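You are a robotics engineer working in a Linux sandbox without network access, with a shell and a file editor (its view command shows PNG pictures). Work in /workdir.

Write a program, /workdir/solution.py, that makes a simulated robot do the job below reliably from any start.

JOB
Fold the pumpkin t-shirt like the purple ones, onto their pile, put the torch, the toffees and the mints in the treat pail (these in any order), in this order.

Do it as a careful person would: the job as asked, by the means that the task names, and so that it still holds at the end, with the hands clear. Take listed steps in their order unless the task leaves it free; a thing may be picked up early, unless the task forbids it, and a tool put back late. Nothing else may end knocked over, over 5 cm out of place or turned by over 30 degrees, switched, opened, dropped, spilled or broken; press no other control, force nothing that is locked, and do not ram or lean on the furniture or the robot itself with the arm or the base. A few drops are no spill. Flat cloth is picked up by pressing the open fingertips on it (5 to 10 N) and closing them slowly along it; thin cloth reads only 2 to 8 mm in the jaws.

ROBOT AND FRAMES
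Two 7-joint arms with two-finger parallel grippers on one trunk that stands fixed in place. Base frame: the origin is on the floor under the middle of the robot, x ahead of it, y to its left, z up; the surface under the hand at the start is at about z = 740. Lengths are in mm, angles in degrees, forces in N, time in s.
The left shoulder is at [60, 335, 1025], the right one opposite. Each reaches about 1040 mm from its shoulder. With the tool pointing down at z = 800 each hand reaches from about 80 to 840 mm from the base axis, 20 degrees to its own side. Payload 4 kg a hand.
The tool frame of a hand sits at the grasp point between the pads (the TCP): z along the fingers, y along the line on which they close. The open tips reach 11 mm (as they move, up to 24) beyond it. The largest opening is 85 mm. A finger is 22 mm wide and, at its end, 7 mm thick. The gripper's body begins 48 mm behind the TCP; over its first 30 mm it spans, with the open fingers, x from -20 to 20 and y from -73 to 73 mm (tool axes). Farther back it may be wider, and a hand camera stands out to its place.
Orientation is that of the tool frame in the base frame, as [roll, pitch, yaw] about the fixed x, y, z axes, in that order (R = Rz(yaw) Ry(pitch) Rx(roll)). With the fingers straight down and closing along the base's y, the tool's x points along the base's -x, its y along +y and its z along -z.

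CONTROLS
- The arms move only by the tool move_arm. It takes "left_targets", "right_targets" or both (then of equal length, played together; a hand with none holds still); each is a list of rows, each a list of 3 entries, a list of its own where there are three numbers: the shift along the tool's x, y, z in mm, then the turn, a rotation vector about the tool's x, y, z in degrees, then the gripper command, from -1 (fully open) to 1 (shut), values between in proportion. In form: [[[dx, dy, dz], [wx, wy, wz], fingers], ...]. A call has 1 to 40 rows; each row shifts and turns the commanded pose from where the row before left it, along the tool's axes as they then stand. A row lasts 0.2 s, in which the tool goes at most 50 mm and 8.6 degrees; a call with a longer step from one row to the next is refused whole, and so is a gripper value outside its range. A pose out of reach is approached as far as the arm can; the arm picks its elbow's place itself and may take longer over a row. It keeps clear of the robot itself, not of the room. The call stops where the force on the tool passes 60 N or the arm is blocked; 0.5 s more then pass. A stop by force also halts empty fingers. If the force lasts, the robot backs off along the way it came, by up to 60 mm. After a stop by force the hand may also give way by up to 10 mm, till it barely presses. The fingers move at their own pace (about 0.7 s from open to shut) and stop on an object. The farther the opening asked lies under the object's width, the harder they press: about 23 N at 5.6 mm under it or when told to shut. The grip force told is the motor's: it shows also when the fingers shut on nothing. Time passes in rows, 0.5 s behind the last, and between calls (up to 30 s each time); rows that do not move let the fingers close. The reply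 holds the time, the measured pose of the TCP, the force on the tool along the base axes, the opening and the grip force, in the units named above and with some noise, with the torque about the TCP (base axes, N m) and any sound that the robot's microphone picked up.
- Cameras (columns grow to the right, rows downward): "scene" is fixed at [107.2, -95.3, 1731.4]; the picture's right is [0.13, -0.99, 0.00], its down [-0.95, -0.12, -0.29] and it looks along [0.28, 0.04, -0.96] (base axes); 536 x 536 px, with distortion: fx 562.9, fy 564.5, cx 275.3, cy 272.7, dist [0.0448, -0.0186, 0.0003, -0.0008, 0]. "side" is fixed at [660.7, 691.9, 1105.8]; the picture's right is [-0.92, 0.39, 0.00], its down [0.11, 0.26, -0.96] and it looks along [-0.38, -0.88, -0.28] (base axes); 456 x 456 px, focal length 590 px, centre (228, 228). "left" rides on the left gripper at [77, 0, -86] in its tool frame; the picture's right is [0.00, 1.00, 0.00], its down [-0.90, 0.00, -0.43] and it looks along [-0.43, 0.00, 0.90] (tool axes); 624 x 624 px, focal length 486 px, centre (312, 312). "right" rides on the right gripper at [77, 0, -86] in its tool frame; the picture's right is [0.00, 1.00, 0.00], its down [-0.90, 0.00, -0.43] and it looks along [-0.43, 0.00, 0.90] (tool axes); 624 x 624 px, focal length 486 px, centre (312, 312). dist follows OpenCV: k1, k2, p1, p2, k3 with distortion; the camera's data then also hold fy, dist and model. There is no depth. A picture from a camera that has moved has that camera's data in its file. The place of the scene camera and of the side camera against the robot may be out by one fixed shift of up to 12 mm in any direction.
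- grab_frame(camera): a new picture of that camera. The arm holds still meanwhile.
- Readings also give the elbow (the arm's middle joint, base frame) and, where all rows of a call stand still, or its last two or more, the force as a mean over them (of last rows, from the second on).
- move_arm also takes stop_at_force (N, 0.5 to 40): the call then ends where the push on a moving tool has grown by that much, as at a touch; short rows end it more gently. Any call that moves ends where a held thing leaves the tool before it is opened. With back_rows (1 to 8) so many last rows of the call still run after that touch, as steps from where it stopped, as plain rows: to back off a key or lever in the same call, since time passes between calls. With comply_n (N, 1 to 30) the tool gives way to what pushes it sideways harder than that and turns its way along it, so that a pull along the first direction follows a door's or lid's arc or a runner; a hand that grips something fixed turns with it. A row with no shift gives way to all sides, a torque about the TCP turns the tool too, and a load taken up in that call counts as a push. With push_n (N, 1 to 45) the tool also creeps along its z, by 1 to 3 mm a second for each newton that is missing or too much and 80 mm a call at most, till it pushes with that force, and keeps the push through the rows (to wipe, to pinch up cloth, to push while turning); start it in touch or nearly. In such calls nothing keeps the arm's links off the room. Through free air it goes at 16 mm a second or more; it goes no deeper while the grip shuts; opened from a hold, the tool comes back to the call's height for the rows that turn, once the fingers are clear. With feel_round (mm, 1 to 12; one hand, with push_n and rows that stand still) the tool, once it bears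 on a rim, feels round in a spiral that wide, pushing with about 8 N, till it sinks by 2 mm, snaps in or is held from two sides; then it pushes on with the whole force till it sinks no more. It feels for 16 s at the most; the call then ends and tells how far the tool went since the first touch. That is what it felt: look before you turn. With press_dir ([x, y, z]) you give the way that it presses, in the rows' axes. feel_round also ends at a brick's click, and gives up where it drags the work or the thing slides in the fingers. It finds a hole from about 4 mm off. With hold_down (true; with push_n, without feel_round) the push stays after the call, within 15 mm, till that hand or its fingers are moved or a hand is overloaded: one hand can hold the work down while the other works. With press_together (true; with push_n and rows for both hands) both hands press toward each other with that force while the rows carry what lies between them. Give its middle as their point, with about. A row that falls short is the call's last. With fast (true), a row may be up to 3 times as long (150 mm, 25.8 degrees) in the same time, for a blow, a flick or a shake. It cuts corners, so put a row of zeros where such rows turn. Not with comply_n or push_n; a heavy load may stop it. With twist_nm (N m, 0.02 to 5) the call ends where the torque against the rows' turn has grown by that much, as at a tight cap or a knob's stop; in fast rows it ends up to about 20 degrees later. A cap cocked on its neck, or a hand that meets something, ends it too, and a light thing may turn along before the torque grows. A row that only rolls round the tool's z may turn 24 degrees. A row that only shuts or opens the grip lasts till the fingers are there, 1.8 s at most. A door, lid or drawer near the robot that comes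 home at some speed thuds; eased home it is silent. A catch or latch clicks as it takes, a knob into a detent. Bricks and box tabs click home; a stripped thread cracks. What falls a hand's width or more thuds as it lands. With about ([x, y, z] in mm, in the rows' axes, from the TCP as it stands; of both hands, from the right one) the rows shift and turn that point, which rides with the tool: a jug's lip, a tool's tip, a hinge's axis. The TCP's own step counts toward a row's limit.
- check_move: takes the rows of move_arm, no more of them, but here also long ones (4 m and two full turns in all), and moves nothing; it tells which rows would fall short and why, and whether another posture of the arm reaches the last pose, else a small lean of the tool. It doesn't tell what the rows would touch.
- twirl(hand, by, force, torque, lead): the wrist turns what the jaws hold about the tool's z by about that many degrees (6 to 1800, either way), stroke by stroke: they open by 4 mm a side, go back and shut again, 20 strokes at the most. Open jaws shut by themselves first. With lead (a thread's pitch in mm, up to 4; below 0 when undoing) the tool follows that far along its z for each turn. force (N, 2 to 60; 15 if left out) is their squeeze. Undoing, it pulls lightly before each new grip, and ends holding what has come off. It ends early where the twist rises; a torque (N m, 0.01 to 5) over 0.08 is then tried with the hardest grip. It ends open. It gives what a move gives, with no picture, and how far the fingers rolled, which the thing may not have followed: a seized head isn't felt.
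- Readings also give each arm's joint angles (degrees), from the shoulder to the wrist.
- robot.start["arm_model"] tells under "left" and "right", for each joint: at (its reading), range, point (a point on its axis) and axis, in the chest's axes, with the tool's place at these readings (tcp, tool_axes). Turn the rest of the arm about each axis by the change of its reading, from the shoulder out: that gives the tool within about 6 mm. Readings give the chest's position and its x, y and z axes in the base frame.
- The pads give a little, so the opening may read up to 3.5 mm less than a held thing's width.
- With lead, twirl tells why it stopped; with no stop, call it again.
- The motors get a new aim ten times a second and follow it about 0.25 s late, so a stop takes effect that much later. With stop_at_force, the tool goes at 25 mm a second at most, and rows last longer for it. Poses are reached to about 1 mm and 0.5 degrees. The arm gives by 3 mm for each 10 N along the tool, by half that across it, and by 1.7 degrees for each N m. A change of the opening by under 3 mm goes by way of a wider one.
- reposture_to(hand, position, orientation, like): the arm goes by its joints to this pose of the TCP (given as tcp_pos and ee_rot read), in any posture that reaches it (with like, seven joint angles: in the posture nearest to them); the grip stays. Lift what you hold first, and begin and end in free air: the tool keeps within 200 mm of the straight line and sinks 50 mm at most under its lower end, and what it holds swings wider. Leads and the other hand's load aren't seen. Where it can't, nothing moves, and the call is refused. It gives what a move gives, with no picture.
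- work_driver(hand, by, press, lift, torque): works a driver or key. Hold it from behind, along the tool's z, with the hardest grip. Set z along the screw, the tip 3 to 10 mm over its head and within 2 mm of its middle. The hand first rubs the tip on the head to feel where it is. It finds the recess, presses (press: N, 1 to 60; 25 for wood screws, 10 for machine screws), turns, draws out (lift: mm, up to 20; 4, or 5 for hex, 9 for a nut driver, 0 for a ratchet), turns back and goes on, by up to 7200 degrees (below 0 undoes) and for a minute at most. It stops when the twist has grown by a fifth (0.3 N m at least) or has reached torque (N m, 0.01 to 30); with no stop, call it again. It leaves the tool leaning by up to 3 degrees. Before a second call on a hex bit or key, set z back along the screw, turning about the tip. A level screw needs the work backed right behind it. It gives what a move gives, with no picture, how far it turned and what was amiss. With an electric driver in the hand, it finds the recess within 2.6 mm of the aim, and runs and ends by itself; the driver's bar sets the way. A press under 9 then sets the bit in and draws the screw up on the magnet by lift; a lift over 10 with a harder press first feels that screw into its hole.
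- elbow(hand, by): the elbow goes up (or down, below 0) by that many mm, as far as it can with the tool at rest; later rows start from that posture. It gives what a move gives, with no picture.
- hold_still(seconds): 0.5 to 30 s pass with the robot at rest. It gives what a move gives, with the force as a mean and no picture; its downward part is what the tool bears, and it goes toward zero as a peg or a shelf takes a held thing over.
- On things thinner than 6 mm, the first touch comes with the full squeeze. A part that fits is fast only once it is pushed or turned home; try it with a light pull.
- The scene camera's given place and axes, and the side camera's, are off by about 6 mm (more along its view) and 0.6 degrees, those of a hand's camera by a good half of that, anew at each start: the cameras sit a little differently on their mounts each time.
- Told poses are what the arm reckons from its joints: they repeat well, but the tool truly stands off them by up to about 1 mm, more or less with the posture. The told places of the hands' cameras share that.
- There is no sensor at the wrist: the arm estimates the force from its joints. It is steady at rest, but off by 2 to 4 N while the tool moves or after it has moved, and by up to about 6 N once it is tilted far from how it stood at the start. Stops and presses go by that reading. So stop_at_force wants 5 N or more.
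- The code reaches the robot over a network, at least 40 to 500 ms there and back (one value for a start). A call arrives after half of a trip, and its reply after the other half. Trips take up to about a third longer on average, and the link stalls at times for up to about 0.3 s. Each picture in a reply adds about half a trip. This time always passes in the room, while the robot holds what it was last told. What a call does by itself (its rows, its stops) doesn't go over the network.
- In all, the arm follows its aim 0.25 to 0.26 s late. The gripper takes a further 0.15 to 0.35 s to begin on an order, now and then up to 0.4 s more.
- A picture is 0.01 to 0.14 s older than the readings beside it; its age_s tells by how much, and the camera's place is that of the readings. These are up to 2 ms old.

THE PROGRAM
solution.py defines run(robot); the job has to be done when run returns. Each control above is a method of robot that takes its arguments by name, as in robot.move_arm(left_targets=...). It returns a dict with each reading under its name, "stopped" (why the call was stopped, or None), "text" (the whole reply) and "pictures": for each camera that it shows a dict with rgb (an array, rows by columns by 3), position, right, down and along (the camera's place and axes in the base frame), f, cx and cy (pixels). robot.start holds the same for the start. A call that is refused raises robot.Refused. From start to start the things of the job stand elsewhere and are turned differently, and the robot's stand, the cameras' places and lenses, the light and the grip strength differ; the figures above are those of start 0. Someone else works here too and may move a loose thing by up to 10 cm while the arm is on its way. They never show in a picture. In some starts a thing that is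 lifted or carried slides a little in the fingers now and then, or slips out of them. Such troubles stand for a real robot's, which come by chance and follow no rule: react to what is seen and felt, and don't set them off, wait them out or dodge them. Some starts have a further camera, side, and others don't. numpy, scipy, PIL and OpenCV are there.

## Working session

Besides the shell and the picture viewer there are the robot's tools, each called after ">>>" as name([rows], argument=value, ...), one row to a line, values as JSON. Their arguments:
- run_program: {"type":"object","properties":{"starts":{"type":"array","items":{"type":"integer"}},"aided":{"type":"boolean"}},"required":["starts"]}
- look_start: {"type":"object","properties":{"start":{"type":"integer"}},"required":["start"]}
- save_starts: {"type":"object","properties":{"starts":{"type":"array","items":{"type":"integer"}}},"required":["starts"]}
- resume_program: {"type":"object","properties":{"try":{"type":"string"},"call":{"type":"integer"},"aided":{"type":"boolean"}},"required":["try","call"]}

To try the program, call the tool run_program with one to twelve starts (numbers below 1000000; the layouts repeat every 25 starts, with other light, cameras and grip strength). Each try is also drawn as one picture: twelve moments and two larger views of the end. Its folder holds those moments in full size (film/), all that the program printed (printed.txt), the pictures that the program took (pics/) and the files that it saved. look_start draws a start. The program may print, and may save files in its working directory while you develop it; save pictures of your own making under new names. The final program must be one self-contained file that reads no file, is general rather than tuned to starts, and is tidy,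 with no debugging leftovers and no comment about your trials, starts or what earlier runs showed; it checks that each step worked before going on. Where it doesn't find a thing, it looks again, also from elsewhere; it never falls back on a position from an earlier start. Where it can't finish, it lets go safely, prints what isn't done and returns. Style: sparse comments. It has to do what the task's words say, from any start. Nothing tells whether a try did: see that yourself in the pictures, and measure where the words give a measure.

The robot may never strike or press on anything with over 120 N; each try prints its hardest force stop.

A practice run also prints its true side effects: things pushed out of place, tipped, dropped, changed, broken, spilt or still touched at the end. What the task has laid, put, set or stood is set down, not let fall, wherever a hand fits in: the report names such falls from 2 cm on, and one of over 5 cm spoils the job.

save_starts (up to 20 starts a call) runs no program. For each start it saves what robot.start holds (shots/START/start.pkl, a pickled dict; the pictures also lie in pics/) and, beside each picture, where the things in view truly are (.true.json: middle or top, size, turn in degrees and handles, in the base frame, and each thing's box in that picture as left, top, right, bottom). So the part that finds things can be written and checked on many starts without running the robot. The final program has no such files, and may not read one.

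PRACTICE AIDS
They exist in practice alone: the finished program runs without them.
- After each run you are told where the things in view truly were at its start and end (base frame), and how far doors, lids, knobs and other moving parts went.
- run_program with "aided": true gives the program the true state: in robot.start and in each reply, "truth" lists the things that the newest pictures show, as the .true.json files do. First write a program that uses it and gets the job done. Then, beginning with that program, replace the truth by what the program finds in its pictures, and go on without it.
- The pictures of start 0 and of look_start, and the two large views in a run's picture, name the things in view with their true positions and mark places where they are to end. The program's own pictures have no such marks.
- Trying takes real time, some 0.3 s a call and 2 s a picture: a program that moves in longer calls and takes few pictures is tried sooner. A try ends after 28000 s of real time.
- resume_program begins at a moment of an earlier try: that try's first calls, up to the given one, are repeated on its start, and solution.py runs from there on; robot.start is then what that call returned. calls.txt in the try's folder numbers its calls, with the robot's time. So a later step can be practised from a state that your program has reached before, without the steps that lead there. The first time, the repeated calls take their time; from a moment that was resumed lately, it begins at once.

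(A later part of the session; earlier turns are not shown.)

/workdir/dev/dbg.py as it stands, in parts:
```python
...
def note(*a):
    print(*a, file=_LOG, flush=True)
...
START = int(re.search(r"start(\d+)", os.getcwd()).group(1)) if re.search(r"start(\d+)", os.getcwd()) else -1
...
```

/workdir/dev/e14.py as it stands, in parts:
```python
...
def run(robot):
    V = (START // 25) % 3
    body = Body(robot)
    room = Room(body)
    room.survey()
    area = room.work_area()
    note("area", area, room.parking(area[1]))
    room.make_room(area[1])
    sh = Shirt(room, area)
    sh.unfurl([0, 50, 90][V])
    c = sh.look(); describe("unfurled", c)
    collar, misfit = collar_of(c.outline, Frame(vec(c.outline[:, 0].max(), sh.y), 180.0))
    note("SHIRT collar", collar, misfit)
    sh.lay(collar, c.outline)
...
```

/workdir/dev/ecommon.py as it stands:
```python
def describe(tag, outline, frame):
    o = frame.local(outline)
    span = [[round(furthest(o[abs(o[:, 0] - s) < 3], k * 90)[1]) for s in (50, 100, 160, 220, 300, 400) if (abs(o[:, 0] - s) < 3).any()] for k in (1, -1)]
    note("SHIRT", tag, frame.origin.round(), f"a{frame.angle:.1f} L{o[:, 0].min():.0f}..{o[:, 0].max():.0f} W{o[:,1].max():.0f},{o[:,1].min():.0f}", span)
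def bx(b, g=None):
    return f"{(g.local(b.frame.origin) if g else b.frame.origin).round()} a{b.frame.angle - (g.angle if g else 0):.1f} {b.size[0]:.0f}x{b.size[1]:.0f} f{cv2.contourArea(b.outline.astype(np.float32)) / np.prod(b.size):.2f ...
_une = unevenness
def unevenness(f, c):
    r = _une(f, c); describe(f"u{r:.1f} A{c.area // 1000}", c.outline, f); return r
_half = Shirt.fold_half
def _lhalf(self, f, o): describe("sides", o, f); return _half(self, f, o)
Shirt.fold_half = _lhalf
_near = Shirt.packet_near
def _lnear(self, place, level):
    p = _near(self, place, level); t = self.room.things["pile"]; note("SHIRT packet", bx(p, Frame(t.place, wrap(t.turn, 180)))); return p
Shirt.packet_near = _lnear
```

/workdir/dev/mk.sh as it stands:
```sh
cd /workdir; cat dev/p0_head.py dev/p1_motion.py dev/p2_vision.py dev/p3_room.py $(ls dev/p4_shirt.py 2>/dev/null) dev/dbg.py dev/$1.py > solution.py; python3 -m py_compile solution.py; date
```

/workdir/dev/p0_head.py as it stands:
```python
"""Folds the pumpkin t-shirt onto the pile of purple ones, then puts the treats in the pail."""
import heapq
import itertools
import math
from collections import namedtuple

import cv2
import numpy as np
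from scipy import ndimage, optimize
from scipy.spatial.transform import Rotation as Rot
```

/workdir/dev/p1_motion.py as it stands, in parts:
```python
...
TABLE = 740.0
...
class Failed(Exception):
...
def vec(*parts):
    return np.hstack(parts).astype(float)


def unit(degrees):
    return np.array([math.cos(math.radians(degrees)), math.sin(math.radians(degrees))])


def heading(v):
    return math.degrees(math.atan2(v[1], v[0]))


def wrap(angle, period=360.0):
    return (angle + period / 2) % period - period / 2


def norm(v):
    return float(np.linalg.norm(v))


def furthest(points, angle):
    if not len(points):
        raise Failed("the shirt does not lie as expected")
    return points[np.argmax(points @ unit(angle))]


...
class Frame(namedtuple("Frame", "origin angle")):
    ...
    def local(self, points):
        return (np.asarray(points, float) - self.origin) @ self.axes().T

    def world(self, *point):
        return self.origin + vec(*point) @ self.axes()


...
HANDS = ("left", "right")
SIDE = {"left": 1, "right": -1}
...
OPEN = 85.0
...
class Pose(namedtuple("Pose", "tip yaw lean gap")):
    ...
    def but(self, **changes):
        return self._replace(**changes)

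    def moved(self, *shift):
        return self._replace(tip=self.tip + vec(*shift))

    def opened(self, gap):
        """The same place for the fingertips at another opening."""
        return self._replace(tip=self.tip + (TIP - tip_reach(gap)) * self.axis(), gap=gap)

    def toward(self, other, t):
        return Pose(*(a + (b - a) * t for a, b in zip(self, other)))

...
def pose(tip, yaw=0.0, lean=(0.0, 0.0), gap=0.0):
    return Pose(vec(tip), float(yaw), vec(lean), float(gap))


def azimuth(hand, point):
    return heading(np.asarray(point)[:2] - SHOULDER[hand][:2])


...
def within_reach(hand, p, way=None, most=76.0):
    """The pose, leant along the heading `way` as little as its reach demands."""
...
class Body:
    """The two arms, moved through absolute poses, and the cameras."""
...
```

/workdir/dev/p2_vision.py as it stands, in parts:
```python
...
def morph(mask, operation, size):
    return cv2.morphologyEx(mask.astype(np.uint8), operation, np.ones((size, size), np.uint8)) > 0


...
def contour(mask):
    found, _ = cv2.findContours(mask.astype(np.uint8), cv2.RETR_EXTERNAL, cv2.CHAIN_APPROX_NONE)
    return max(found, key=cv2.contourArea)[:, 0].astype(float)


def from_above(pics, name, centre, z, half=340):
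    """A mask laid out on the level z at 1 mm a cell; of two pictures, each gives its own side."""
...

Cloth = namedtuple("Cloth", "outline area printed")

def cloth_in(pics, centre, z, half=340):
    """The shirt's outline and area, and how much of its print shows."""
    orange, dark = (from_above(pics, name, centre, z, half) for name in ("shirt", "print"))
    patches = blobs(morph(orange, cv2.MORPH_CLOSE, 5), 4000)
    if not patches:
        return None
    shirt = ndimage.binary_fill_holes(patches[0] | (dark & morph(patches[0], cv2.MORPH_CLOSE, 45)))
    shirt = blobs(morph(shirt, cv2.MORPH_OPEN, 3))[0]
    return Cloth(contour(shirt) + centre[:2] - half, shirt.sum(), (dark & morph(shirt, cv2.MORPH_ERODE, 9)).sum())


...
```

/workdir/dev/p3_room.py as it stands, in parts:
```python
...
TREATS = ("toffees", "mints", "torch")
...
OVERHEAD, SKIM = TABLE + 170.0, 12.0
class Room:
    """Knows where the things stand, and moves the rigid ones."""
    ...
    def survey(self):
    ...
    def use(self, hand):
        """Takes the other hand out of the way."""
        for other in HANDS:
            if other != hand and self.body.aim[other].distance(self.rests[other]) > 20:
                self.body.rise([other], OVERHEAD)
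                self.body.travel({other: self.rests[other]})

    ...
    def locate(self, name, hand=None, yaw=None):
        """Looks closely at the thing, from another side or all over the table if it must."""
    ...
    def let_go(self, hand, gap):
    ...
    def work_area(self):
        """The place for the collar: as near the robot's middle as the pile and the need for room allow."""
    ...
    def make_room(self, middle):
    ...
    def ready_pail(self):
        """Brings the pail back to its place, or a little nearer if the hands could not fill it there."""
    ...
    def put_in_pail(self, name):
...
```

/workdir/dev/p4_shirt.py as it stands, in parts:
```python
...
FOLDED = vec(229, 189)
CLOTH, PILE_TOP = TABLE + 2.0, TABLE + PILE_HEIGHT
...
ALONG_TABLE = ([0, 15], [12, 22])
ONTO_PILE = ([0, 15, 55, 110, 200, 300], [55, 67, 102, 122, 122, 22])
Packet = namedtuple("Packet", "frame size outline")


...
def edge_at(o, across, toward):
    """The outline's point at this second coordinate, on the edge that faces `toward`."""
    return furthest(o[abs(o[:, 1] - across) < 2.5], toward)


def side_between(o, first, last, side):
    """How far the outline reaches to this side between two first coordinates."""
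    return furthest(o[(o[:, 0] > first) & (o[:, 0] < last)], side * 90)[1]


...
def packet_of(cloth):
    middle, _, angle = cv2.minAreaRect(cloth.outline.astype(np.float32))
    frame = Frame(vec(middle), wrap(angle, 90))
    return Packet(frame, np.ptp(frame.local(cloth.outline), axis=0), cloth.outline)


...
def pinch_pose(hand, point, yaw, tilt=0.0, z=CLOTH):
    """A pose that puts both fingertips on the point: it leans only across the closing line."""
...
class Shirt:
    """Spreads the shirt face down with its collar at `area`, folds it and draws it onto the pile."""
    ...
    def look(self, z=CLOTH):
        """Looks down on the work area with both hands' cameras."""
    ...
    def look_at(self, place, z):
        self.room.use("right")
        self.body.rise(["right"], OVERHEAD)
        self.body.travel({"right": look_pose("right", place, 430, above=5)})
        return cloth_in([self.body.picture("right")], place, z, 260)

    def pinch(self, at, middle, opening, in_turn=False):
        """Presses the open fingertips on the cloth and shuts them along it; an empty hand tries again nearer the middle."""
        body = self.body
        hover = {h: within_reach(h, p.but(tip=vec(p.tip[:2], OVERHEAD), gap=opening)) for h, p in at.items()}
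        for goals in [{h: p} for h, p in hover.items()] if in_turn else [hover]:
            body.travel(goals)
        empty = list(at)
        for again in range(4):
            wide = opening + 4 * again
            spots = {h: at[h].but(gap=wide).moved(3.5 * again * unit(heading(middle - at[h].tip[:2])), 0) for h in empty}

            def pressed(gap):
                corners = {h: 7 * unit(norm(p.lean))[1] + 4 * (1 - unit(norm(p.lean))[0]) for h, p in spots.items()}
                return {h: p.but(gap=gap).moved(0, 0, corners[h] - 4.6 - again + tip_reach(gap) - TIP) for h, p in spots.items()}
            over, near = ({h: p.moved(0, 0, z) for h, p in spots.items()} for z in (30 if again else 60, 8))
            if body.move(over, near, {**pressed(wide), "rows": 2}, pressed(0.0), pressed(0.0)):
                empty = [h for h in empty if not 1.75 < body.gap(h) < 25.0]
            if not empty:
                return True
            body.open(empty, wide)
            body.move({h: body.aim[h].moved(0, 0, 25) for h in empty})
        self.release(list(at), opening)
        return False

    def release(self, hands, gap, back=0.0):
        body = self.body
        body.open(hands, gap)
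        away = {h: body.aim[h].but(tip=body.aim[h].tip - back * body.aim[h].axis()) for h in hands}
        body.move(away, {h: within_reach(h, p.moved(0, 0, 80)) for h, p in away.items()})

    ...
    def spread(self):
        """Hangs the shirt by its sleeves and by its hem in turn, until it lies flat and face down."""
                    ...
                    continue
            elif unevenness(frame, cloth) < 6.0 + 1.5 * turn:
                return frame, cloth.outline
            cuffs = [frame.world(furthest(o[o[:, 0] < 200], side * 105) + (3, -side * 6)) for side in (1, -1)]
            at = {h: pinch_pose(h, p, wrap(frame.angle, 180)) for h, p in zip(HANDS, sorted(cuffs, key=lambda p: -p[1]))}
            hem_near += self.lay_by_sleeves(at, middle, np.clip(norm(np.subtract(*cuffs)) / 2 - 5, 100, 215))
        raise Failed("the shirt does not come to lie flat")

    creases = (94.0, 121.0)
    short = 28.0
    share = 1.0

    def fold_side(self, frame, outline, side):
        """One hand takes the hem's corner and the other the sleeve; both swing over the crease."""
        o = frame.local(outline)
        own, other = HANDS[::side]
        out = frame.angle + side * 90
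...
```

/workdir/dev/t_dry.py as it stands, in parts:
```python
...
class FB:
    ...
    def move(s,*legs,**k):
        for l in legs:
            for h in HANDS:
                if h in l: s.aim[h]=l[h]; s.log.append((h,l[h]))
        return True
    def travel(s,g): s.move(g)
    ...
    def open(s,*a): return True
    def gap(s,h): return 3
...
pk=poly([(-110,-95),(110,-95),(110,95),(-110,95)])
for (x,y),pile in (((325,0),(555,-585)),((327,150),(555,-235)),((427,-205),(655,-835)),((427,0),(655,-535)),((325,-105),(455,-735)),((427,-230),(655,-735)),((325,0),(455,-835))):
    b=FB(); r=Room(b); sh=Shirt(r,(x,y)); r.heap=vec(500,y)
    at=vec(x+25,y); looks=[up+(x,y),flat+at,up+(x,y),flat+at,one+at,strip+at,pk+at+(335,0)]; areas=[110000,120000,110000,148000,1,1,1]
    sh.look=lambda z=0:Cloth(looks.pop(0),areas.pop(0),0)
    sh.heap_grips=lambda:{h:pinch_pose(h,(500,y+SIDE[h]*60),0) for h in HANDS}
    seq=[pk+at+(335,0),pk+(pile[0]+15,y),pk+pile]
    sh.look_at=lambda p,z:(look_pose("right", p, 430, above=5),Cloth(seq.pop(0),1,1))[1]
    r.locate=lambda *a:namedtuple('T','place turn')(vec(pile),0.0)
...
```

```bash
cd /workdir; python3 - <<'E'
v=open('dev/p2_vision.py').read()
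v=v.replace('''Cloth = namedtuple("Cloth", "outline area printed")''','''Cloth = namedtuple("Cloth", "outline area printed purple")''')
v=v.replace('''    """The shirt's outline and area, and how much of its print shows."""
    orange, dark = (from_above(pics, name, centre, z, half) for name in ("shirt", "print"))''','''    """The shirt's outline and area, how much of its print shows, and where the pile does."""
    orange, dark, purple = (from_above(pics, name, centre, z, half) for name in ("shirt", "print", "pile"))''')
v=v.replace('''    return Cloth(contour(shirt) + centre[:2] - half, shirt.sum(), (dark & morph(shirt, cv2.MORPH_ERODE, 9)).sum())''','''    printed, corner = (dark & morph(shirt, cv2.MORPH_ERODE, 9)).sum(), centre[:2] - half
    return Cloth(contour(shirt) + corner, shirt.sum(), printed, np.argwhere(purple.T) + corner)''')
open('dev/p2_vision.py','w').write(v)

s=open('dev/p4_shirt.py').read()
s=s.replace('Packet = namedtuple("Packet", "frame size outline")\n','Packet = namedtuple("Packet", "frame size cloth")\n').replace('axis=0), cloth.outline)','axis=0), cloth)')
s=s.replace('def pinch(self, at, middle, opening, in_turn=False):','def pinch(self, at, middle, opening, in_turn=False, tries=4):').replace('for again in range(4):\n            wide','for again in range(tries):\n            wide')
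s=s.replace('''            body.open(empty, wide)
            body.move({h: body.aim[h].moved(0, 0, 25) for h in empty})
        self.release(list(at), opening)
        return False
''','''            body.move({h: body.aim[h].moved(0, 0, 10) for h in empty})
            body.open(empty, wide)
        self.release(list(at), opening)
        return False
''')
s=s[:s.index('    creases = (94.0, 121.0)')]+'''    def fold_side(self, frame, outline, side, hem_edge, top_edge):
        """One hand takes the hem's corner and the other the sleeve; both swing over the crease."""
        o = frame.local(outline)
        corner = edge_at(o, furthest(o, side * 45)[1] - side * 19, 0) - (5, 0)
        cuff = furthest(o[o[:, 0] < 200], side * 112) - (0, side * 4)
        crossed = side * frame.world(corner)[1] > 60
        far, near = HANDS[::side if crossed else -side]
        across = frame.angle - SIDE[near] * 90
        # For each hand: its spot, where it lets go, its yaw, its first lean and its last.
        parts = {far: (corner, 2 * hem_edge + 4 - side * corner[1], frame.angle, 15.0, 30 * unit(frame.angle + side * 90)),
                 near: (cuff, 2 * top_edge - 64 - 0.44 * side * cuff[1], across, 25.0 * crossed, 45 * unit(across))}
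        at = {h: pinch_pose(h, frame.world(spot), yaw, tilt) for h, (spot, _, yaw, tilt, _) in parts.items() if side * spot[1] > 108}
        if len(at) == 1:
            self.room.use(*at)
        if not at or not self.pinch(at, outline.mean(0), 30.0, in_turn=True):
            return
        legs = []
        for angle in range(30, 181, 30):
            legs.append({})
            for hand, p in at.items():
                (along, start), end, _, _, lean = parts[hand]
                flap = (side * start - 4 - min(end, 66)) / 2
                c, s = flap * unit(angle)
                tip = vec(frame.world(along, start - side * (4 + flap - c)), CLOTH + 2 + 0.6 * s + 14 * min(angle / 90, 1))
                legs[-1][hand] = within_reach(hand, p.but(tip=tip, lean=p.lean + (lean - p.lean) * angle / 180))
        self.body.move(*legs, step=30.0)
        self.release(list(at), 28.0, back=25.0)

    def fold_half(self, frame, outline, depth):
        """Swings the shoulders over onto the hem."""
        o = frame.local(outline)
        end = np.median([edge_at(o, t, 0)[0] for t in range(-60, 61, 20)])
        first = o[:, 0].min()
        top, hem = ([side_between(o, *part, SIDE[h]) for h in HANDS] for part in ((first + 30, first + 80), (end - 80, end - 20)))
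        shift, crease = np.mean(hem) - np.mean(top), (end - 14) / 2
        spots = {h: edge_at(o, np.mean(top) + SIDE[h] * 62, 180) + (depth, 0) for h in HANDS}
        at = {h: pinch_pose(h, frame.world(p), frame.angle - SIDE[h] * 100, 27.0, CLOTH + 2.5) for h, p in spots.items()}
        if not self.pinch(at, outline.mean(0), 24.0 + 1.5 * depth, tries=1):
            return
        legs = []
        for angle in (20, 45, 70, 95, 120, 145, 165, 180):
            legs.append({})
            for hand, (along, across) in spots.items():
                c, s = (crease - along) * unit(angle)
                tip = vec(frame.world(crease - c, across + (shift + SIDE[hand] * 3) * angle / 180),
                          CLOTH + 4 + 0.75 * s + 16 * min(angle / 90, 1))
                legs[-1][hand] = within_reach(hand, at[hand].but(tip=tip), frame.angle)
        self.body.move(*legs, step=40.0)
        self.release(HANDS, 26.0, back=25.0)

    def fold(self):
        """Folds both sides in and the top half over; returns where the folded shirt lies."""
        frame, outline = self.spread()
        edges = (97.0, 85.0)
        for side in (-1, 1):
            for _ in range(3):
                self.fold_side(frame, outline, side, *edges)
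                outline = self.look(CLOTH + 2).outline
                o = frame.local(outline)
                if max(side * o[:, 1]) < 125:
                    break
            edges = np.clip([175 + side_between(o, 340, 420, side), 167 + side_between(o, 60, 140, side)], 74, 96)
        if np.ptp(o[:, 1]) > 240:
            raise Failed("the sides of the shirt do not stay folded in")
        for depth in (9, 11, 13, 10, 15, 12):
            self.fold_half(frame, outline, depth)
            outline = self.look(CLOTH + 3).outline
            if np.ptp(frame.local(outline)[:, 0]) < 330:
                return outline.mean(0)
        raise Failed("the shirt does not stay folded in half")

    def tow(self, packet, goal, edge, level, heights, deep):
        """Draws the folded shirt to the goal by one edge; in a deep grip one fingertip pins it while the other scoops."""
        body, hand, opening = self.body, "right", 45.0
        here, there = (Frame(f.origin, f.angle + edge) for f in (packet.frame, goal))
        rim = edge_at(here.local(packet.cloth.outline), 0, 0)[0]
        way = azimuth(hand, there.origin)
        yaw = way + wrap(here.angle + 90 - way, 180)
        last = within_reach(hand, pose(vec(there.world(rim, 0), level + 30), yaw), yaw)
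        at = pinch_pose(hand, here.world(rim - 8, 0), yaw, last.lean @ unit(yaw), level + 4)
        at = at.but(lean=at.lean - 10 * unit(here.angle))

        def closed(gap):
            return at.opened(gap).moved(deep * (gap - opening) / 2 * unit(here.angle), 0)
        body.travel({hand: within_reach(hand, at.but(tip=vec(at.tip[:2], OVERHEAD), gap=opening))})
        body.move(*({hand: closed(opening).moved(0, 0, z), "rows": 2} for z in (30, 0)),
                  *({hand: closed(gap)} for gap in (37, 29, 21, 13)), {hand: closed(9).but(gap=0.0), "rows": 3})
        if 2.0 < body.gap(hand) < 30.0:
            start = body.aim[hand]
            end = there.world(here.local(start.tip[:2]) + (12 * deep, 0))
            finish, span = start.but(tip=vec(end, level), yaw=start.yaw + there.angle - here.angle), norm(end - start.tip[:2])
            legs = []
            for rest in [max(span - 15, span / 2)] + [r for r in heights[0][::-1] if r < max(span - 20, 1)]:
                p = start.toward(finish, 1 - rest / span)
                legs.append({hand: within_reach(hand, p.but(tip=vec(p.tip[:2], TABLE + np.interp(rest, *heights))))})
            body.move(*legs, step=20.0)
        body.move({hand: body.aim[hand].but(gap=30.0).moved(10 * deep * unit(there.angle), 0), "rows": 2})
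        self.release([hand], 30.0, back=25.0)

    def packet_near(self, place, level):
        for _ in range(4):
            cloth = self.look_at(place, level + 10)
            if not cloth:
                self.room.survey()
                place, self.room.heap = place if self.room.heap is None else self.room.heap, None
            elif norm(cloth.outline.mean(0) - place) < 70:
                return packet_of(cloth)
            else:
                place = cloth.outline.mean(0)
        raise Failed("the folded shirt cannot be found")

    short = 0.0

    def pile_up(self, place):
        """Draws the folded shirt in line with the pile, then sideways onto it; says whether it lies neatly there."""
        for _ in range(6):
            packet = self.packet_near(place, TABLE)
            pile = self.room.locate("pile", "right")
            goal = Frame(pile.place, wrap(pile.turn, 180))
            ahead, aside = goal.local(packet.frame.origin)
            if aside > 300 and not -15 < ahead < 45:
                place = goal.world(15, aside)
                self.tow(packet, goal._replace(origin=place), 180 * (ahead > 0), TABLE, ALONG_TABLE, False)
                continue
            self.tow(packet, goal._replace(origin=goal.world(0, self.short)), -90, TABLE, ONTO_PILE, True)
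            place = self.body.aim["right"].tip[:2] + (0, 80)
            if norm(place - goal.origin) < 190:
                return self.square_up(place, goal)
        raise Failed("the shirt does not get onto the pile")

    def square_up(self, place, goal):
        for again in range(3):
            packet = self.packet_near(place, PILE_TOP)
            pushed = np.percentile(goal.local(packet.cloth.purple)[:, 1], 1) + 92 if len(packet.cloth.purple) > 400 else 0.0
            aim = Frame(goal.world(2, 0.7 * np.clip(pushed, -25, 0)), goal.angle)
            off, place = aim.local(packet.frame.origin), aim.origin
            if abs(off).max() < 13 or again == 2 or abs(packet.size - FOLDED).max() > 60:
                o = aim.local(packet.cloth.outline)
                return abs(vec(o.max(0) - FOLDED / 2, o.min(0) + FOLDED / 2, packet.size - FOLDED)).max() <= 25
            self.tow(packet, aim, round(heading(-off) / 90) * 90, PILE_TOP + 4, ONTO_PILE, True)
'''
open('dev/p4_shirt.py','w').write(s)

open('dev/p5_run.py','w').write('''

# ---------------------------------------------------------------- the job

def stand_clear(room):
    """Sets down whatever the hands hold, and takes them away."""
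    body = room.body
    for hand in HANDS:
        try:
            if body.aim[hand].gap == 0 and body.gap(hand) > 1.0:
                body.move({hand: within_reach(hand, body.aim[hand].but(tip=vec(body.aim[hand].tip[:2], TABLE + 8)))}, stop_at_force=7.0)
                room.let_go(hand, min(body.gap(hand) + 20.0, OPEN))
            room.use(HANDS[hand == "left"])
        except (Failed, body.robot.Refused):
            continue


def run(robot):
    room = Room(Body(robot))
    undone = ["folding the shirt onto its pile"] + [f"putting the {name} in the pail" for name in TREATS]
    try:
        room.survey()
        area = room.work_area()
        room.make_room(area[1])
        shirt = Shirt(room, area)
        if not shirt.pile_up(shirt.fold()):
            print("Not done: the shirt lies on its pile, but over 25 mm off the pile's size or edges.")
        undone.pop(0)
        room.ready_pail()
        for name in TREATS:
            room.put_in_pail(name)
            undone.pop(0)
    except (Failed, robot.Refused) as reason:
        print(f"Not done: {', '.join(undone)}; {reason}.")
        stand_clear(room)
        try:
            if room.pail_home is not None:
                room.ready_pail()
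        except (Failed, robot.Refused) as reason:
            print(f"Not done: putting the pail back; {reason}.")
    stand_clear(room)
''')
c=open('dev/ecommon.py').read()
c=c.replace('b.outline.astype','b.cloth.outline.astype').replace('def _lhalf(self, f, o): describe("sides", o, f); return _half(self, f, o)','def _lhalf(self, f, o, d): describe("sides", o, f); return _half(self, f, o, d)')
c=c.replace('''t = self.room.things["pile"]; note("SHIRT packet", bx(p, Frame(t.place, wrap(t.turn, 180)))); return p''','''g = GOAL[0]
    note("SHIRT packet", bx(p, g), "purple", len(p.cloth.purple), g and len(p.cloth.purple) and np.percentile(g.local(p.cloth.purple)[:, 1], 1).round()); return p
GOAL = [None]
_sq = Shirt.square_up
def _lsq(self, place, goal):
    GOAL[0] = goal; r = _sq(self, place, goal); note("SHIRT neat", r, goal); return r
Shirt.square_up = _lsq
_fs = Shirt.fold_side
def _lfs(self, f, o, side, *e):
    if side > 0: describe(f"one {np.round(e)}", o, f)
    return _fs(self, f, o, side, *e)
Shirt.fold_side = _lfs''')
open('dev/ecommon.py','w').write(c)
open('dev/e21.py','w').write(c+'''
V = (START // 25) % 3
ONTO_PILE = [ONTO_PILE, ([0, 15, 55, 100, 200, 300], [55, 67, 110, 148, 148, 22]), ([0, 15, 55, 110, 200, 300], [55, 67, 90, 100, 100, 22])][V]
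Shirt.short = 22.0 if START % 25 in (6, 20, 16, 8) else 0.0
''')
open('dev/mk.sh','w').write('''cd /workdir; cat dev/p0_head.py dev/p1_motion.py dev/p2_vision.py dev/p3_room.py dev/p4_shirt.py dev/p5_run.py dev/dbg.py dev/$1.py > solution.py; python3 -m py_compile solution.py; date
''')
t=open('dev/t_dry.py').read()
t=t.replace('areas.pop(0),0)','areas.pop(0),0,[])').replace('Cloth(seq.pop(0),1,1))','Cloth(seq.pop(0),1,1,[]))').replace('pk+pile]','pk+pile+(0,25),pk+pile+(-20,0),pk+pile]').replace('(427,-205)','(427,-155)').replace('(427,-230)','(427,-75)')
open('dev/t_dry.py','w').write(t)
E
python3 dev/t_dry.py; grep -n "Cloth(" dev/*.py | grep -v "^dev/p2\|old_" | cut -c1-100
```

```text
325 0 (555, -585) ok 0 0 45.0 Pose(tip=array([ 653., -585.,  795.]), yaw=-89.99999999999999, lean=array([-10.,   0.]), gap=0.0)
327 150 (555, -235) ok 0 0 45.0 Pose(tip=array([ 653., -235.,  795.]), yaw=90.0, lean=array([-10.,   0.]), gap=0.0)
427 -155 (655, -835) the right hand cannot reach [ 767. -835.  816.] 0 1
427 0 (655, -535) ok 0 0 46.609867285888306 Pose(tip=array([ 753., -535.,  795.]), yaw=-90.00000000000001, lean=array([ -3., -35.]), gap=0.0)
325 -105 (455, -735) ok 0 0 45.0 Pose(tip=array([ 553., -735.,  795.]), yaw=-90.0, lean=array([-10.,   0.]), gap=0.0)
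427 -75 (655, -735) the right hand cannot reach [ 767. -735.  816.] 0 1
325 0 (455, -835) ok 0 0 45.0 Pose(tip=array([ 553., -835.,  795.]), yaw=-90.0, lean=array([-6., -9.]), gap=0.0)
dev/t_dry.py:26:    sh.look=lambda z=0:Cloth(looks.pop(0),areas.pop(0),0,[])
dev/t_dry.py:29:    sh.look_at=lambda p,z:(look_pose("right", p, 430, above=5),Cloth(seq.pop(0),1,1,
dev/t_gate.py:6:        cloth=Cloth(*cloth); s=lab.split()[0]; k=k+1 if s==last else 0; last=s
dev/t_top2.py:23:    cloth=Cloth(*cloth); px=lambda p:tuple(np.round([300-(p[1]-c[1]),300-(p[0]-c[0]
```

```bash
cd /workdir; python3 - <<'E'
s=open('dev/p4_shirt.py').read()
a=s.index('        body.travel({hand: within_reach(hand, at.but(tip=vec(at.tip[:2], OVERHEAD), gap=opening))})\n        body.move(*({hand: closed(opening)')
b=s.index('        body.move({hand: body.aim[hand].but(gap=30.0).moved(10 * deep')
s=s[:a]+'''        start, legs = closed(9).but(gap=0.0), []
        end = there.world(here.local(start.tip[:2]) + (12 * deep, 0))
        finish, span = start.but(tip=vec(end, level), yaw=start.yaw + there.angle - here.angle), norm(end - start.tip[:2])
        for rest in [max(span - 15, span / 2)] + [r for r in heights[0][::-1] if r < max(span - 20, 1)]:
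            p = start.toward(finish, 1 - rest / span)
            legs.append({hand: within_reach(hand, p.but(tip=vec(p.tip[:2], TABLE + np.interp(rest, *heights))))})
        body.travel({hand: within_reach(hand, at.but(tip=vec(at.tip[:2], OVERHEAD), gap=opening))})
        body.move(*({hand: closed(opening).moved(0, 0, z), "rows": 2} for z in (30, 0)),
                  *({hand: closed(gap)} for gap in (37, 29, 21, 13)), {hand: start, "rows": 3})
        if 2.0 < body.gap(hand) < 30.0:
            body.move(*legs, step=20.0)
'''+s[b:]
s=s.replace('''            packet = self.packet_near(place, TABLE)
            pile = self.room.locate("pile", "right")
            goal = Frame(pile.place, wrap(pile.turn, 180))
''','''            pile = self.room.locate("pile", "right")
            goal, packet = Frame(pile.place, wrap(pile.turn, 180)), self.packet_near(place, TABLE)
''')
s=s[:s.index('    def square_up')]+'''    def square_up(self, place, goal):
        """Corrects the folded shirt's place on the pile, whose top may have slid a little with it."""
        for again in range(3):
            packet = self.packet_near(place, PILE_TOP)
            slid = np.percentile(goal.local(packet.cloth.purple)[:, 1], 1) + 92 if len(packet.cloth.purple) > 400 else 0.0
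            aim = Frame(goal.world(2, 0.7 * np.clip(slid, -25, 0)), goal.angle)
            off, place = aim.local(packet.frame.origin), aim.origin
            if abs(off).max() < 13 or again == 2 or abs(packet.size - FOLDED).max() > 60:
                break
            try:
                self.tow(packet, aim, round(heading(-off) / 90) * 90, PILE_TOP + 4, ONTO_PILE, True)
            except Failed:
                break
        o = aim.local(packet.cloth.outline)
        return abs(vec(o.max(0) - FOLDED / 2, o.min(0) + FOLDED / 2, packet.size - FOLDED)).max() <= 25
'''
open('dev/p4_shirt.py','w').write(s)
E
python3 dev/t_dry.py | cut -c1-60; sh dev/mk.sh e21; python3 -c "
for k,l in enumerate([5,24,6,20,16,8,2,11,3,12,9,18]):
    s=1800+25*k+l; print(s,l,(s//25)%3,end=' | ')"
```

```text
325 0 (555, -585) ok 0 0 45.0 Pose(tip=array([ 653., -585., 
327 150 (555, -235) ok 0 0 45.0 Pose(tip=array([ 653., -235.
427 -155 (655, -835) ok 0 1 45.0 Pose(tip=array([ 657., -916
427 0 (655, -535) ok 0 0 46.609867285888306 Pose(tip=array([
325 -105 (455, -735) ok 0 0 45.0 Pose(tip=array([ 553., -735
427 -75 (655, -735) ok 0 1 52.62917320026643 Pose(tip=array(
325 0 (455, -835) ok 0 0 45.0 Pose(tip=array([ 553., -835., 
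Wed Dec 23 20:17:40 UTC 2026
1805 5 0 | 1849 24 1 | 1856 6 2 | 1895 20 0 | 1916 16 1 | 1933 8 2 | 1952 2 0 | 1986 11 1 | 2003 3 2 | 2037 12 0 | 2059 9 1 | 2093 18 2 | 
```

>>> run_program(starts=[1805,1849,1856,1895,1916,1933,1952,1986,2003,2037,2059,2093], aided=true)

```text
start 1805: the program ran to its end; ended at 572 s after 272 calls; force stops 0; side effects: none; picture: runs/028_start1805/film.png
truly, at the start (base frame, mm): pumpkin t-shirt middle [728.0, -419.0, 775.0], its own corners (two of the hem, then the upper outer ends) [[684.0, -433.0, 743.0], [725.0, -432.0, 741.0], [787.0, -481.0, 741.0], [689.0, -322.0, 741.0]], the middle of its top edge [778.0, -395.0, 746.0], 21% lying open; torch middle [489.0, -286.0, 782.0], turned -123.0 degrees; treat pail top [694.0, -152.0, 744.0], turned -92.0 degrees; toffees middle [541.0, 82.0, 755.0], turned -176.0 degrees; mints middle [504.0, -146.0, 752.0], turned 150.0 degrees; treat pail middle [694.0, -152.0, 790.0], turned -92.0 degrees
truly, at the end (base frame, mm): pumpkin t-shirt middle [641.0, -839.0, 795.0], its own corners (two of the hem, then the upper outer ends) [[747.0, -812.0, 787.0], [744.0, -865.0, 791.0], [601.0, -804.0, 790.0], [669.0, -771.0, 790.0]], the middle of its top edge [755.0, -851.0, 798.0], 26% lying open; torch middle [654.0, -146.0, 786.0], turned -159.0 degrees; treat pail top [690.0, -148.0, 744.0], turned -99.0 degrees; toffees middle [690.0, -117.0, 759.0], turned 119.0 degrees; mints middle [705.0, -170.0, 756.0], turned 122.0 degrees

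start 1849: the program ran to its end; ended at 608 s after 316 calls; force stops 0; side effects: none; picture: runs/028_start1849/film.png
truly, at the start (base frame, mm): pumpkin t-shirt middle [534.0, -132.0, 775.0], its own corners (two of the hem, then the upper outer ends) [[489.0, -144.0, 743.0], [531.0, -145.0, 741.0], [590.0, -196.0, 741.0], [498.0, -34.0, 741.0]], the middle of its top edge [584.0, -109.0, 746.0], 20% lying open; torch middle [376.0, 107.0, 782.0], turned -176.0 degrees; treat pail top [580.0, 107.0, 744.0], turned -107.0 degrees; toffees middle [283.0, 21.0, 755.0], turned -132.0 degrees; mints middle [338.0, 227.0, 752.0], turned -75.0 degrees; treat pail middle [580.0, 107.0, 790.0], turned -107.0 degrees
truly, at the end (base frame, mm): pumpkin t-shirt middle [443.0, -482.0, 781.0], its own corners (two of the hem, then the upper outer ends) [[500.0, -365.0, 750.0], [532.0, -394.0, 751.0], [423.0, -618.0, 782.0], [411.0, -439.0, 773.0]], the middle of its top edge [552.0, -506.0, 787.0], 36% lying open; torch middle [556.0, 140.0, 786.0], turned 152.0 degrees; treat pail top [581.0, 115.0, 744.0], turned -113.0 degrees; toffees middle [603.0, 142.0, 759.0], turned -63.0 degrees; mints middle [576.0, 88.0, 756.0], turned -99.0 degrees; folded t-shirt middle [455.0, -535.0, 771.0], turned -89.0 degrees
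Not done: the shirt lies on its pile, but over 25 mm off the pile's size or edges.

start 1856: the program ran to its end; ended at 448 s after 227 calls; force stops 0; side effects: none; picture: runs/028_start1856/film.png
truly, at the start (base frame, mm): pumpkin t-shirt middle [561.0, 68.0, 775.0], its own corners (two of the hem, then the upper outer ends) [[521.0, 46.0, 743.0], [561.0, 55.0, 741.0], [630.0, 18.0, 741.0], [505.0, 156.0, 741.0]], the middle of its top edge [605.0, 101.0, 747.0], 21% lying open; torch middle [564.0, 581.0, 782.0], turned 26.0 degrees; treat pail top [722.0, 448.0, 744.0], turned -107.0 degrees; toffees middle [520.0, 297.0, 755.0], turned -96.0 degrees; mints middle [473.0, 512.0, 752.0], turned -8.0 degrees
truly, at the end (base frame, mm): pumpkin t-shirt middle [545.0, -338.0, 796.0], its own corners (two of the hem, then the upper outer ends) [[633.0, -289.0, 792.0], [624.0, -386.0, 796.0], [553.0, -333.0, 786.0], [524.0, -251.0, 800.0]], the middle of its top edge [664.0, -354.0, 783.0], 27% lying open; torch middle [685.0, 452.0, 786.0], turned 15.0 degrees; treat pail top [722.0, 448.0, 744.0], turned -107.0 degrees; toffees middle [725.0, 476.0, 759.0], turned -21.0 degrees; mints middle [734.0, 424.0, 756.0], turned -65.0 degrees

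start 1895: the program ran to its end; ended at 422 s after 187 calls; force stops 0; side effects: none; picture: runs/028_start1895/film.png
truly, at the start (base frame, mm): pumpkin t-shirt middle [486.0, -110.0, 775.0], its own corners (two of the hem, then the upper outer ends) [[442.0, -121.0, 743.0], [483.0, -122.0, 741.0], [541.0, -176.0, 741.0], [454.0, -11.0, 741.0]], the middle of its top edge [538.0, -89.0, 746.0], 20% lying open; torch middle [511.0, 321.0, 782.0], turned 6.0 degrees; treat pail top [700.0, 324.0, 744.0], turned -126.0 degrees; toffees middle [376.0, 207.0, 755.0], turned -98.0 degrees; mints middle [481.0, 400.0, 752.0], turned 78.0 degrees; treat pail middle [700.0, 324.0, 790.0], turned -126.0 degrees
truly, at the end (base frame, mm): pumpkin t-shirt middle [476.0, -57.0, 754.0], its own corners (two of the hem, then the upper outer ends) [[549.0, -29.0, 747.0], [544.0, -110.0, 751.0], [518.0, -85.0, 745.0], [500.0, -49.0, 745.0]], the middle of its top edge [598.0, -56.0, 742.0], 27% lying open; torch middle [511.0, 321.0, 782.0], turned 6.0 degrees; treat pail top [700.0, 324.0, 744.0], turned -126.0 degrees; toffees middle [434.0, 284.0, 755.0], turned -100.0 degrees; mints middle [481.0, 400.0, 752.0], turned 78.0 degrees
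Not done: folding the shirt onto its pile, putting the toffees in the pail, putting the mints in the pail, putting the torch in the pail; the shirt does not get onto the pile.

start 1916: the program ran to its end; ended at 428 s after 233 calls; force stops 0; side effects: none; picture: runs/028_start1916/film.png
truly, at the start (base frame, mm): pumpkin t-shirt middle [609.0, 61.0, 775.0], its own corners (two of the hem, then the upper outer ends) [[563.0, 64.0, 743.0], [602.0, 50.0, 741.0], [640.0, -18.0, 741.0], [609.0, 166.0, 741.0]], the middle of its top edge [664.0, 65.0, 746.0], 21% lying open; torch middle [466.0, 293.0, 782.0], turned 150.0 degrees; treat pail top [679.0, 364.0, 744.0], turned -68.0 degrees; toffees middle [471.0, 569.0, 755.0], turned -51.0 degrees; mints middle [422.0, 399.0, 752.0], turned -5.0 degrees; treat pail middle [679.0, 364.0, 790.0], turned -68.0 degrees
truly, at the end (base frame, mm): pumpkin t-shirt middle [592.0, -282.0, 796.0], its own corners (two of the hem, then the upper outer ends) [[673.0, -229.0, 790.0], [673.0, -308.0, 801.0], [566.0, -359.0, 793.0], [622.0, -204.0, 790.0]], the middle of its top edge [707.0, -314.0, 783.0], 27% lying open; torch middle [644.0, 378.0, 786.0], turned 134.0 degrees; treat pail top [678.0, 369.0, 744.0], turned -69.0 degrees; toffees middle [685.0, 400.0, 759.0], turned -20.0 degrees; mints middle [687.0, 343.0, 756.0], turned -72.0 degrees
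Not done: the shirt lies on its pile, but over 25 mm off the pile's size or edges.

start 1933: the program ran to its end; ended at 444 s after 226 calls; force stops 0; side effects: none; picture: runs/028_start1933/film.png
truly, at the start (base frame, mm): pumpkin t-shirt middle [503.0, -121.0, 775.0], its own corners (two of the hem, then the upper outer ends) [[464.0, -145.0, 743.0], [504.0, -135.0, 741.0], [574.0, -169.0, 741.0], [444.0, -36.0, 741.0]], the middle of its top edge [547.0, -87.0, 747.0], 21% lying open; torch middle [258.0, 202.0, 782.0], turned 54.0 degrees; treat pail top [575.0, 238.0, 744.0], turned -56.0 degrees; toffees middle [423.0, 314.0, 755.0], turned 164.0 degrees; mints middle [354.0, 158.0, 752.0], turned -36.0 degrees; treat pail middle [575.0, 238.0, 790.0], turned -56.0 degrees
truly, at the end (base frame, mm): pumpkin t-shirt middle [439.0, -365.0, 780.0], its own corners (two of the hem, then the upper outer ends) [[445.0, -211.0, 757.0], [542.0, -316.0, 760.0], [457.0, -392.0, 797.0], [465.0, -319.0, 754.0]], the middle of its top edge [550.0, -418.0, 783.0], 36% lying open; torch middle [543.0, 258.0, 786.0], turned 37.0 degrees; treat pail top [576.0, 241.0, 744.0], turned -55.0 degrees; toffees middle [589.0, 271.0, 759.0], turned -160.0 degrees; mints middle [576.0, 213.0, 756.0], turned -86.0 degrees
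Not done: the shirt lies on its pile, but over 25 mm off the pile's size or edges.

start 1952: the program ran to its end; ended at 143 s after 89 calls; force stops 0; side effects: none; picture: runs/028_start1952/film.png
truly, at the start (base frame, mm): pumpkin t-shirt middle [625.0, -214.0, 775.0], its own corners (two of the hem, then the upper outer ends) [[585.0, -238.0, 743.0], [626.0, -228.0, 741.0], [696.0, -263.0, 741.0], [567.0, -128.0, 741.0]], the middle of its top edge [669.0, -180.0, 746.0], 21% lying open; torch middle [572.0, 39.0, 782.0], turned 42.0 degrees; treat pail top [717.0, 56.0, 744.0], turned -118.0 degrees; toffees middle [543.0, 297.0, 755.0], turned -171.0 degrees; mints middle [639.0, 216.0, 752.0], turned -67.0 degrees; treat pail middle [717.0, 56.0, 790.0], turned -118.0 degrees
truly, at the end (base frame, mm): pumpkin t-shirt middle [625.0, -214.0, 775.0], its own corners (two of the hem, then the upper outer ends) [[585.0, -238.0, 743.0], [626.0, -228.0, 741.0], [696.0, -263.0, 741.0], [567.0, -128.0, 741.0]], the middle of its top edge [669.0, -180.0, 746.0], 21% lying open; torch middle [465.0, 327.0, 782.0], turned 41.0 degrees; treat pail top [715.0, 63.0, 744.0], turned -113.0 degrees; toffees middle [569.0, 379.0, 755.0], turned -178.0 degrees; mints middle [479.0, 431.0, 752.0], turned -62.0 degrees
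Not done: folding the shirt onto its pile, putting the toffees in the pail, putting the mints in the pail, putting the torch in the pail; the left hand does not get to [ 555. -139.  910.].

start 1986: the program ran to its end; ended at 598 s after 287 calls; force stops 0; side effects: none; picture: runs/028_start1986/film.png
truly, at the start (base frame, mm): pumpkin t-shirt middle [474.0, -386.0, 775.0], its own corners (two of the hem, then the upper outer ends) [[428.0, -389.0, 743.0], [469.0, -398.0, 741.0], [516.0, -461.0, 741.0], [460.0, -283.0, 741.0]], the middle of its top edge [528.0, -375.0, 747.0], 21% lying open; torch middle [362.0, 15.0, 782.0], turned -15.0 degrees; treat pail top [441.0, -157.0, 744.0], turned 89.0 degrees; toffees middle [521.0, -9.0, 755.0], turned 25.0 degrees; mints middle [280.0, -99.0, 752.0], turned 177.0 degrees; treat pail middle [441.0, -157.0, 790.0], turned 89.0 degrees; folded t-shirt middle [455.0, -735.0, 771.0], turned -89.0 degrees; folded t-shirt middle [465.0, -730.0, 750.0], turned -91.0 degrees
truly, at the end (base frame, mm): pumpkin t-shirt middle [442.0, -734.0, 798.0], its own corners (two of the hem, then the upper outer ends) [[530.0, -715.0, 790.0], [533.0, -812.0, 788.0], [399.0, -766.0, 797.0], [464.0, -721.0, 792.0]], the middle of its top edge [554.0, -761.0, 786.0], 27% lying open; torch middle [434.0, -121.0, 786.0], turned -66.0 degrees; treat pail top [446.0, -155.0, 744.0], turned 96.0 degrees; toffees middle [479.0, -141.0, 759.0], turned 54.0 degrees; mints middle [429.0, -177.0, 756.0], turned 53.0 degrees; folded t-shirt middle [455.0, -735.0, 771.0], turned -89.0 degrees; folded t-shirt middle [465.0, -730.0, 750.0], turned -91.0 degrees
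Not done: the shirt lies on its pile, but over 25 mm off the pile's size or edges.

start 2003: the program ran to its end; ended at 471 s after 242 calls; force stops 0; side effects: none; picture: runs/028_start2003/film.png
truly, at the start (base frame, mm): pumpkin t-shirt middle [605.0, 165.0, 775.0], its own corners (two of the hem, then the upper outer ends) [[561.0, 153.0, 743.0], [602.0, 152.0, 741.0], [661.0, 100.0, 741.0], [571.0, 264.0, 741.0]], the middle of its top edge [656.0, 187.0, 746.0], 21% lying open; torch middle [495.0, 284.0, 782.0], turned 105.0 degrees; treat pail top [700.0, 426.0, 744.0], turned -107.0 degrees; toffees middle [436.0, 688.0, 755.0], turned 118.0 degrees; mints middle [516.0, 381.0, 752.0], turned -92.0 degrees; treat pail middle [700.0, 426.0, 790.0], turned -107.0 degrees; folded t-shirt middle [555.0, -235.0, 771.0], turned -89.0 degrees; folded t-shirt middle [565.0, -231.0, 750.0], turned -91.0 degrees
truly, at the end (base frame, mm): pumpkin t-shirt middle [543.0, -238.0, 796.0], its own corners (two of the hem, then the upper outer ends) [[622.0, -237.0, 792.0], [624.0, -292.0, 796.0], [525.0, -280.0, 790.0], [583.0, -182.0, 791.0]], the middle of its top edge [654.0, -251.0, 783.0], 26% lying open; torch middle [662.0, 436.0, 786.0], turned 94.0 degrees; treat pail top [699.0, 431.0, 744.0], turned -108.0 degrees; toffees middle [701.0, 460.0, 759.0], turned 159.0 degrees; mints middle [709.0, 407.0, 756.0], turned 114.0 degrees

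start 2037: the program ran to its end; ended at 409 s after 212 calls; force stops 0; side effects: none; picture: runs/028_start2037/film.png
truly, at the start (base frame, mm): pumpkin t-shirt middle [525.0, -101.0, 775.0], its own corners (two of the hem, then the upper outer ends) [[481.0, -90.0, 743.0], [516.0, -111.0, 741.0], [543.0, -185.0, 741.0], [543.0, 2.0, 741.0]], the middle of its top edge [580.0, -106.0, 746.0], 20% lying open; torch middle [456.0, 258.0, 782.0], turned -146.0 degrees; treat pail top [632.0, 262.0, 744.0], turned -90.0 degrees; toffees middle [478.0, 109.0, 755.0], turned -47.0 degrees; mints middle [333.0, 272.0, 752.0], turned 173.0 degrees; treat pail middle [632.0, 262.0, 790.0], turned -90.0 degrees
truly, at the end (base frame, mm): pumpkin t-shirt middle [500.0, -539.0, 795.0], its own corners (two of the hem, then the upper outer ends) [[595.0, -538.0, 786.0], [586.0, -563.0, 791.0], [538.0, -516.0, 794.0], [491.0, -523.0, 790.0]], the middle of its top edge [612.0, -544.0, 786.0], 25% lying open; torch middle [599.0, 274.0, 786.0], turned -137.0 degrees; treat pail top [632.0, 261.0, 744.0], turned -90.0 degrees; toffees middle [644.0, 290.0, 759.0], turned 4.0 degrees; mints middle [636.0, 234.0, 756.0], turned 97.0 degrees; folded t-shirt middle [505.0, -535.0, 771.0], turned -89.0 degrees

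start 2059: the program ran to its end; ended at 528 s after 240 calls; force stops 0; side effects: none; picture: runs/028_start2059/film.png
truly, at the start (base frame, mm): pumpkin t-shirt middle [607.0, -246.0, 775.0], its own corners (two of the hem, then the upper outer ends) [[563.0, -259.0, 743.0], [604.0, -259.0, 741.0], [664.0, -309.0, 741.0], [570.0, -148.0, 741.0]], the middle of its top edge [657.0, -223.0, 746.0], 20% lying open; torch middle [438.0, 146.0, 782.0], turned -3.0 degrees; treat pail top [689.0, 166.0, 744.0], turned -126.0 degrees; toffees middle [471.0, 284.0, 755.0], turned 118.0 degrees; mints middle [474.0, -47.0, 752.0], turned -127.0 degrees; treat pail middle [689.0, 166.0, 790.0], turned -126.0 degrees
truly, at the end (base frame, mm): pumpkin t-shirt middle [599.0, -584.0, 796.0], its own corners (two of the hem, then the upper outer ends) [[701.0, -522.0, 794.0], [685.0, -624.0, 789.0], [640.0, -630.0, 789.0], [544.0, -555.0, 798.0]], the middle of its top edge [708.0, -571.0, 788.0], 27% lying open; torch middle [655.0, 188.0, 786.0], turned -16.0 degrees; treat pail top [687.0, 171.0, 744.0], turned -128.0 degrees; toffees middle [703.0, 198.0, 759.0], turned 157.0 degrees; mints middle [687.0, 144.0, 756.0], turned -90.0 degrees

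start 2093: the program ran to its end; ended at 186 s after 99 calls; force stops 0; side effects: none; picture: runs/028_start2093/film.png
truly, at the start (base frame, mm): pumpkin t-shirt middle [681.0, -328.0, 775.0], its own corners (two of the hem, then the upper outer ends) [[639.0, -348.0, 743.0], [680.0, -341.0, 741.0], [748.0, -381.0, 741.0], [629.0, -238.0, 741.0]], the middle of its top edge [727.0, -297.0, 747.0], 21% lying open; torch middle [575.0, -60.0, 782.0], turned -26.0 degrees; treat pail top [721.0, 33.0, 744.0], turned -126.0 degrees; toffees middle [670.0, 298.0, 755.0], turned 96.0 degrees; mints middle [554.0, 16.0, 752.0], turned 162.0 degrees; treat pail middle [721.0, 33.0, 790.0], turned -126.0 degrees
truly, at the end (base frame, mm): pumpkin t-shirt middle [681.0, -328.0, 775.0], its own corners (two of the hem, then the upper outer ends) [[639.0, -348.0, 743.0], [680.0, -341.0, 741.0], [748.0, -381.0, 741.0], [629.0, -238.0, 741.0]], the middle of its top edge [727.0, -297.0, 747.0], 21% lying open; torch middle [587.0, 400.0, 782.0], turned -27.0 degrees; treat pail top [700.0, 48.0, 744.0], turned -125.0 degrees; toffees middle [542.0, 398.0, 755.0], turned 164.0 degrees; mints middle [481.0, 368.0, 752.0], turned 155.0 degrees
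Not done: folding the shirt onto its pile, putting the toffees in the pail, putting the mints in the pail, putting the torch in the pail; the left hand does not get to [ 615. -252.  910.].
```

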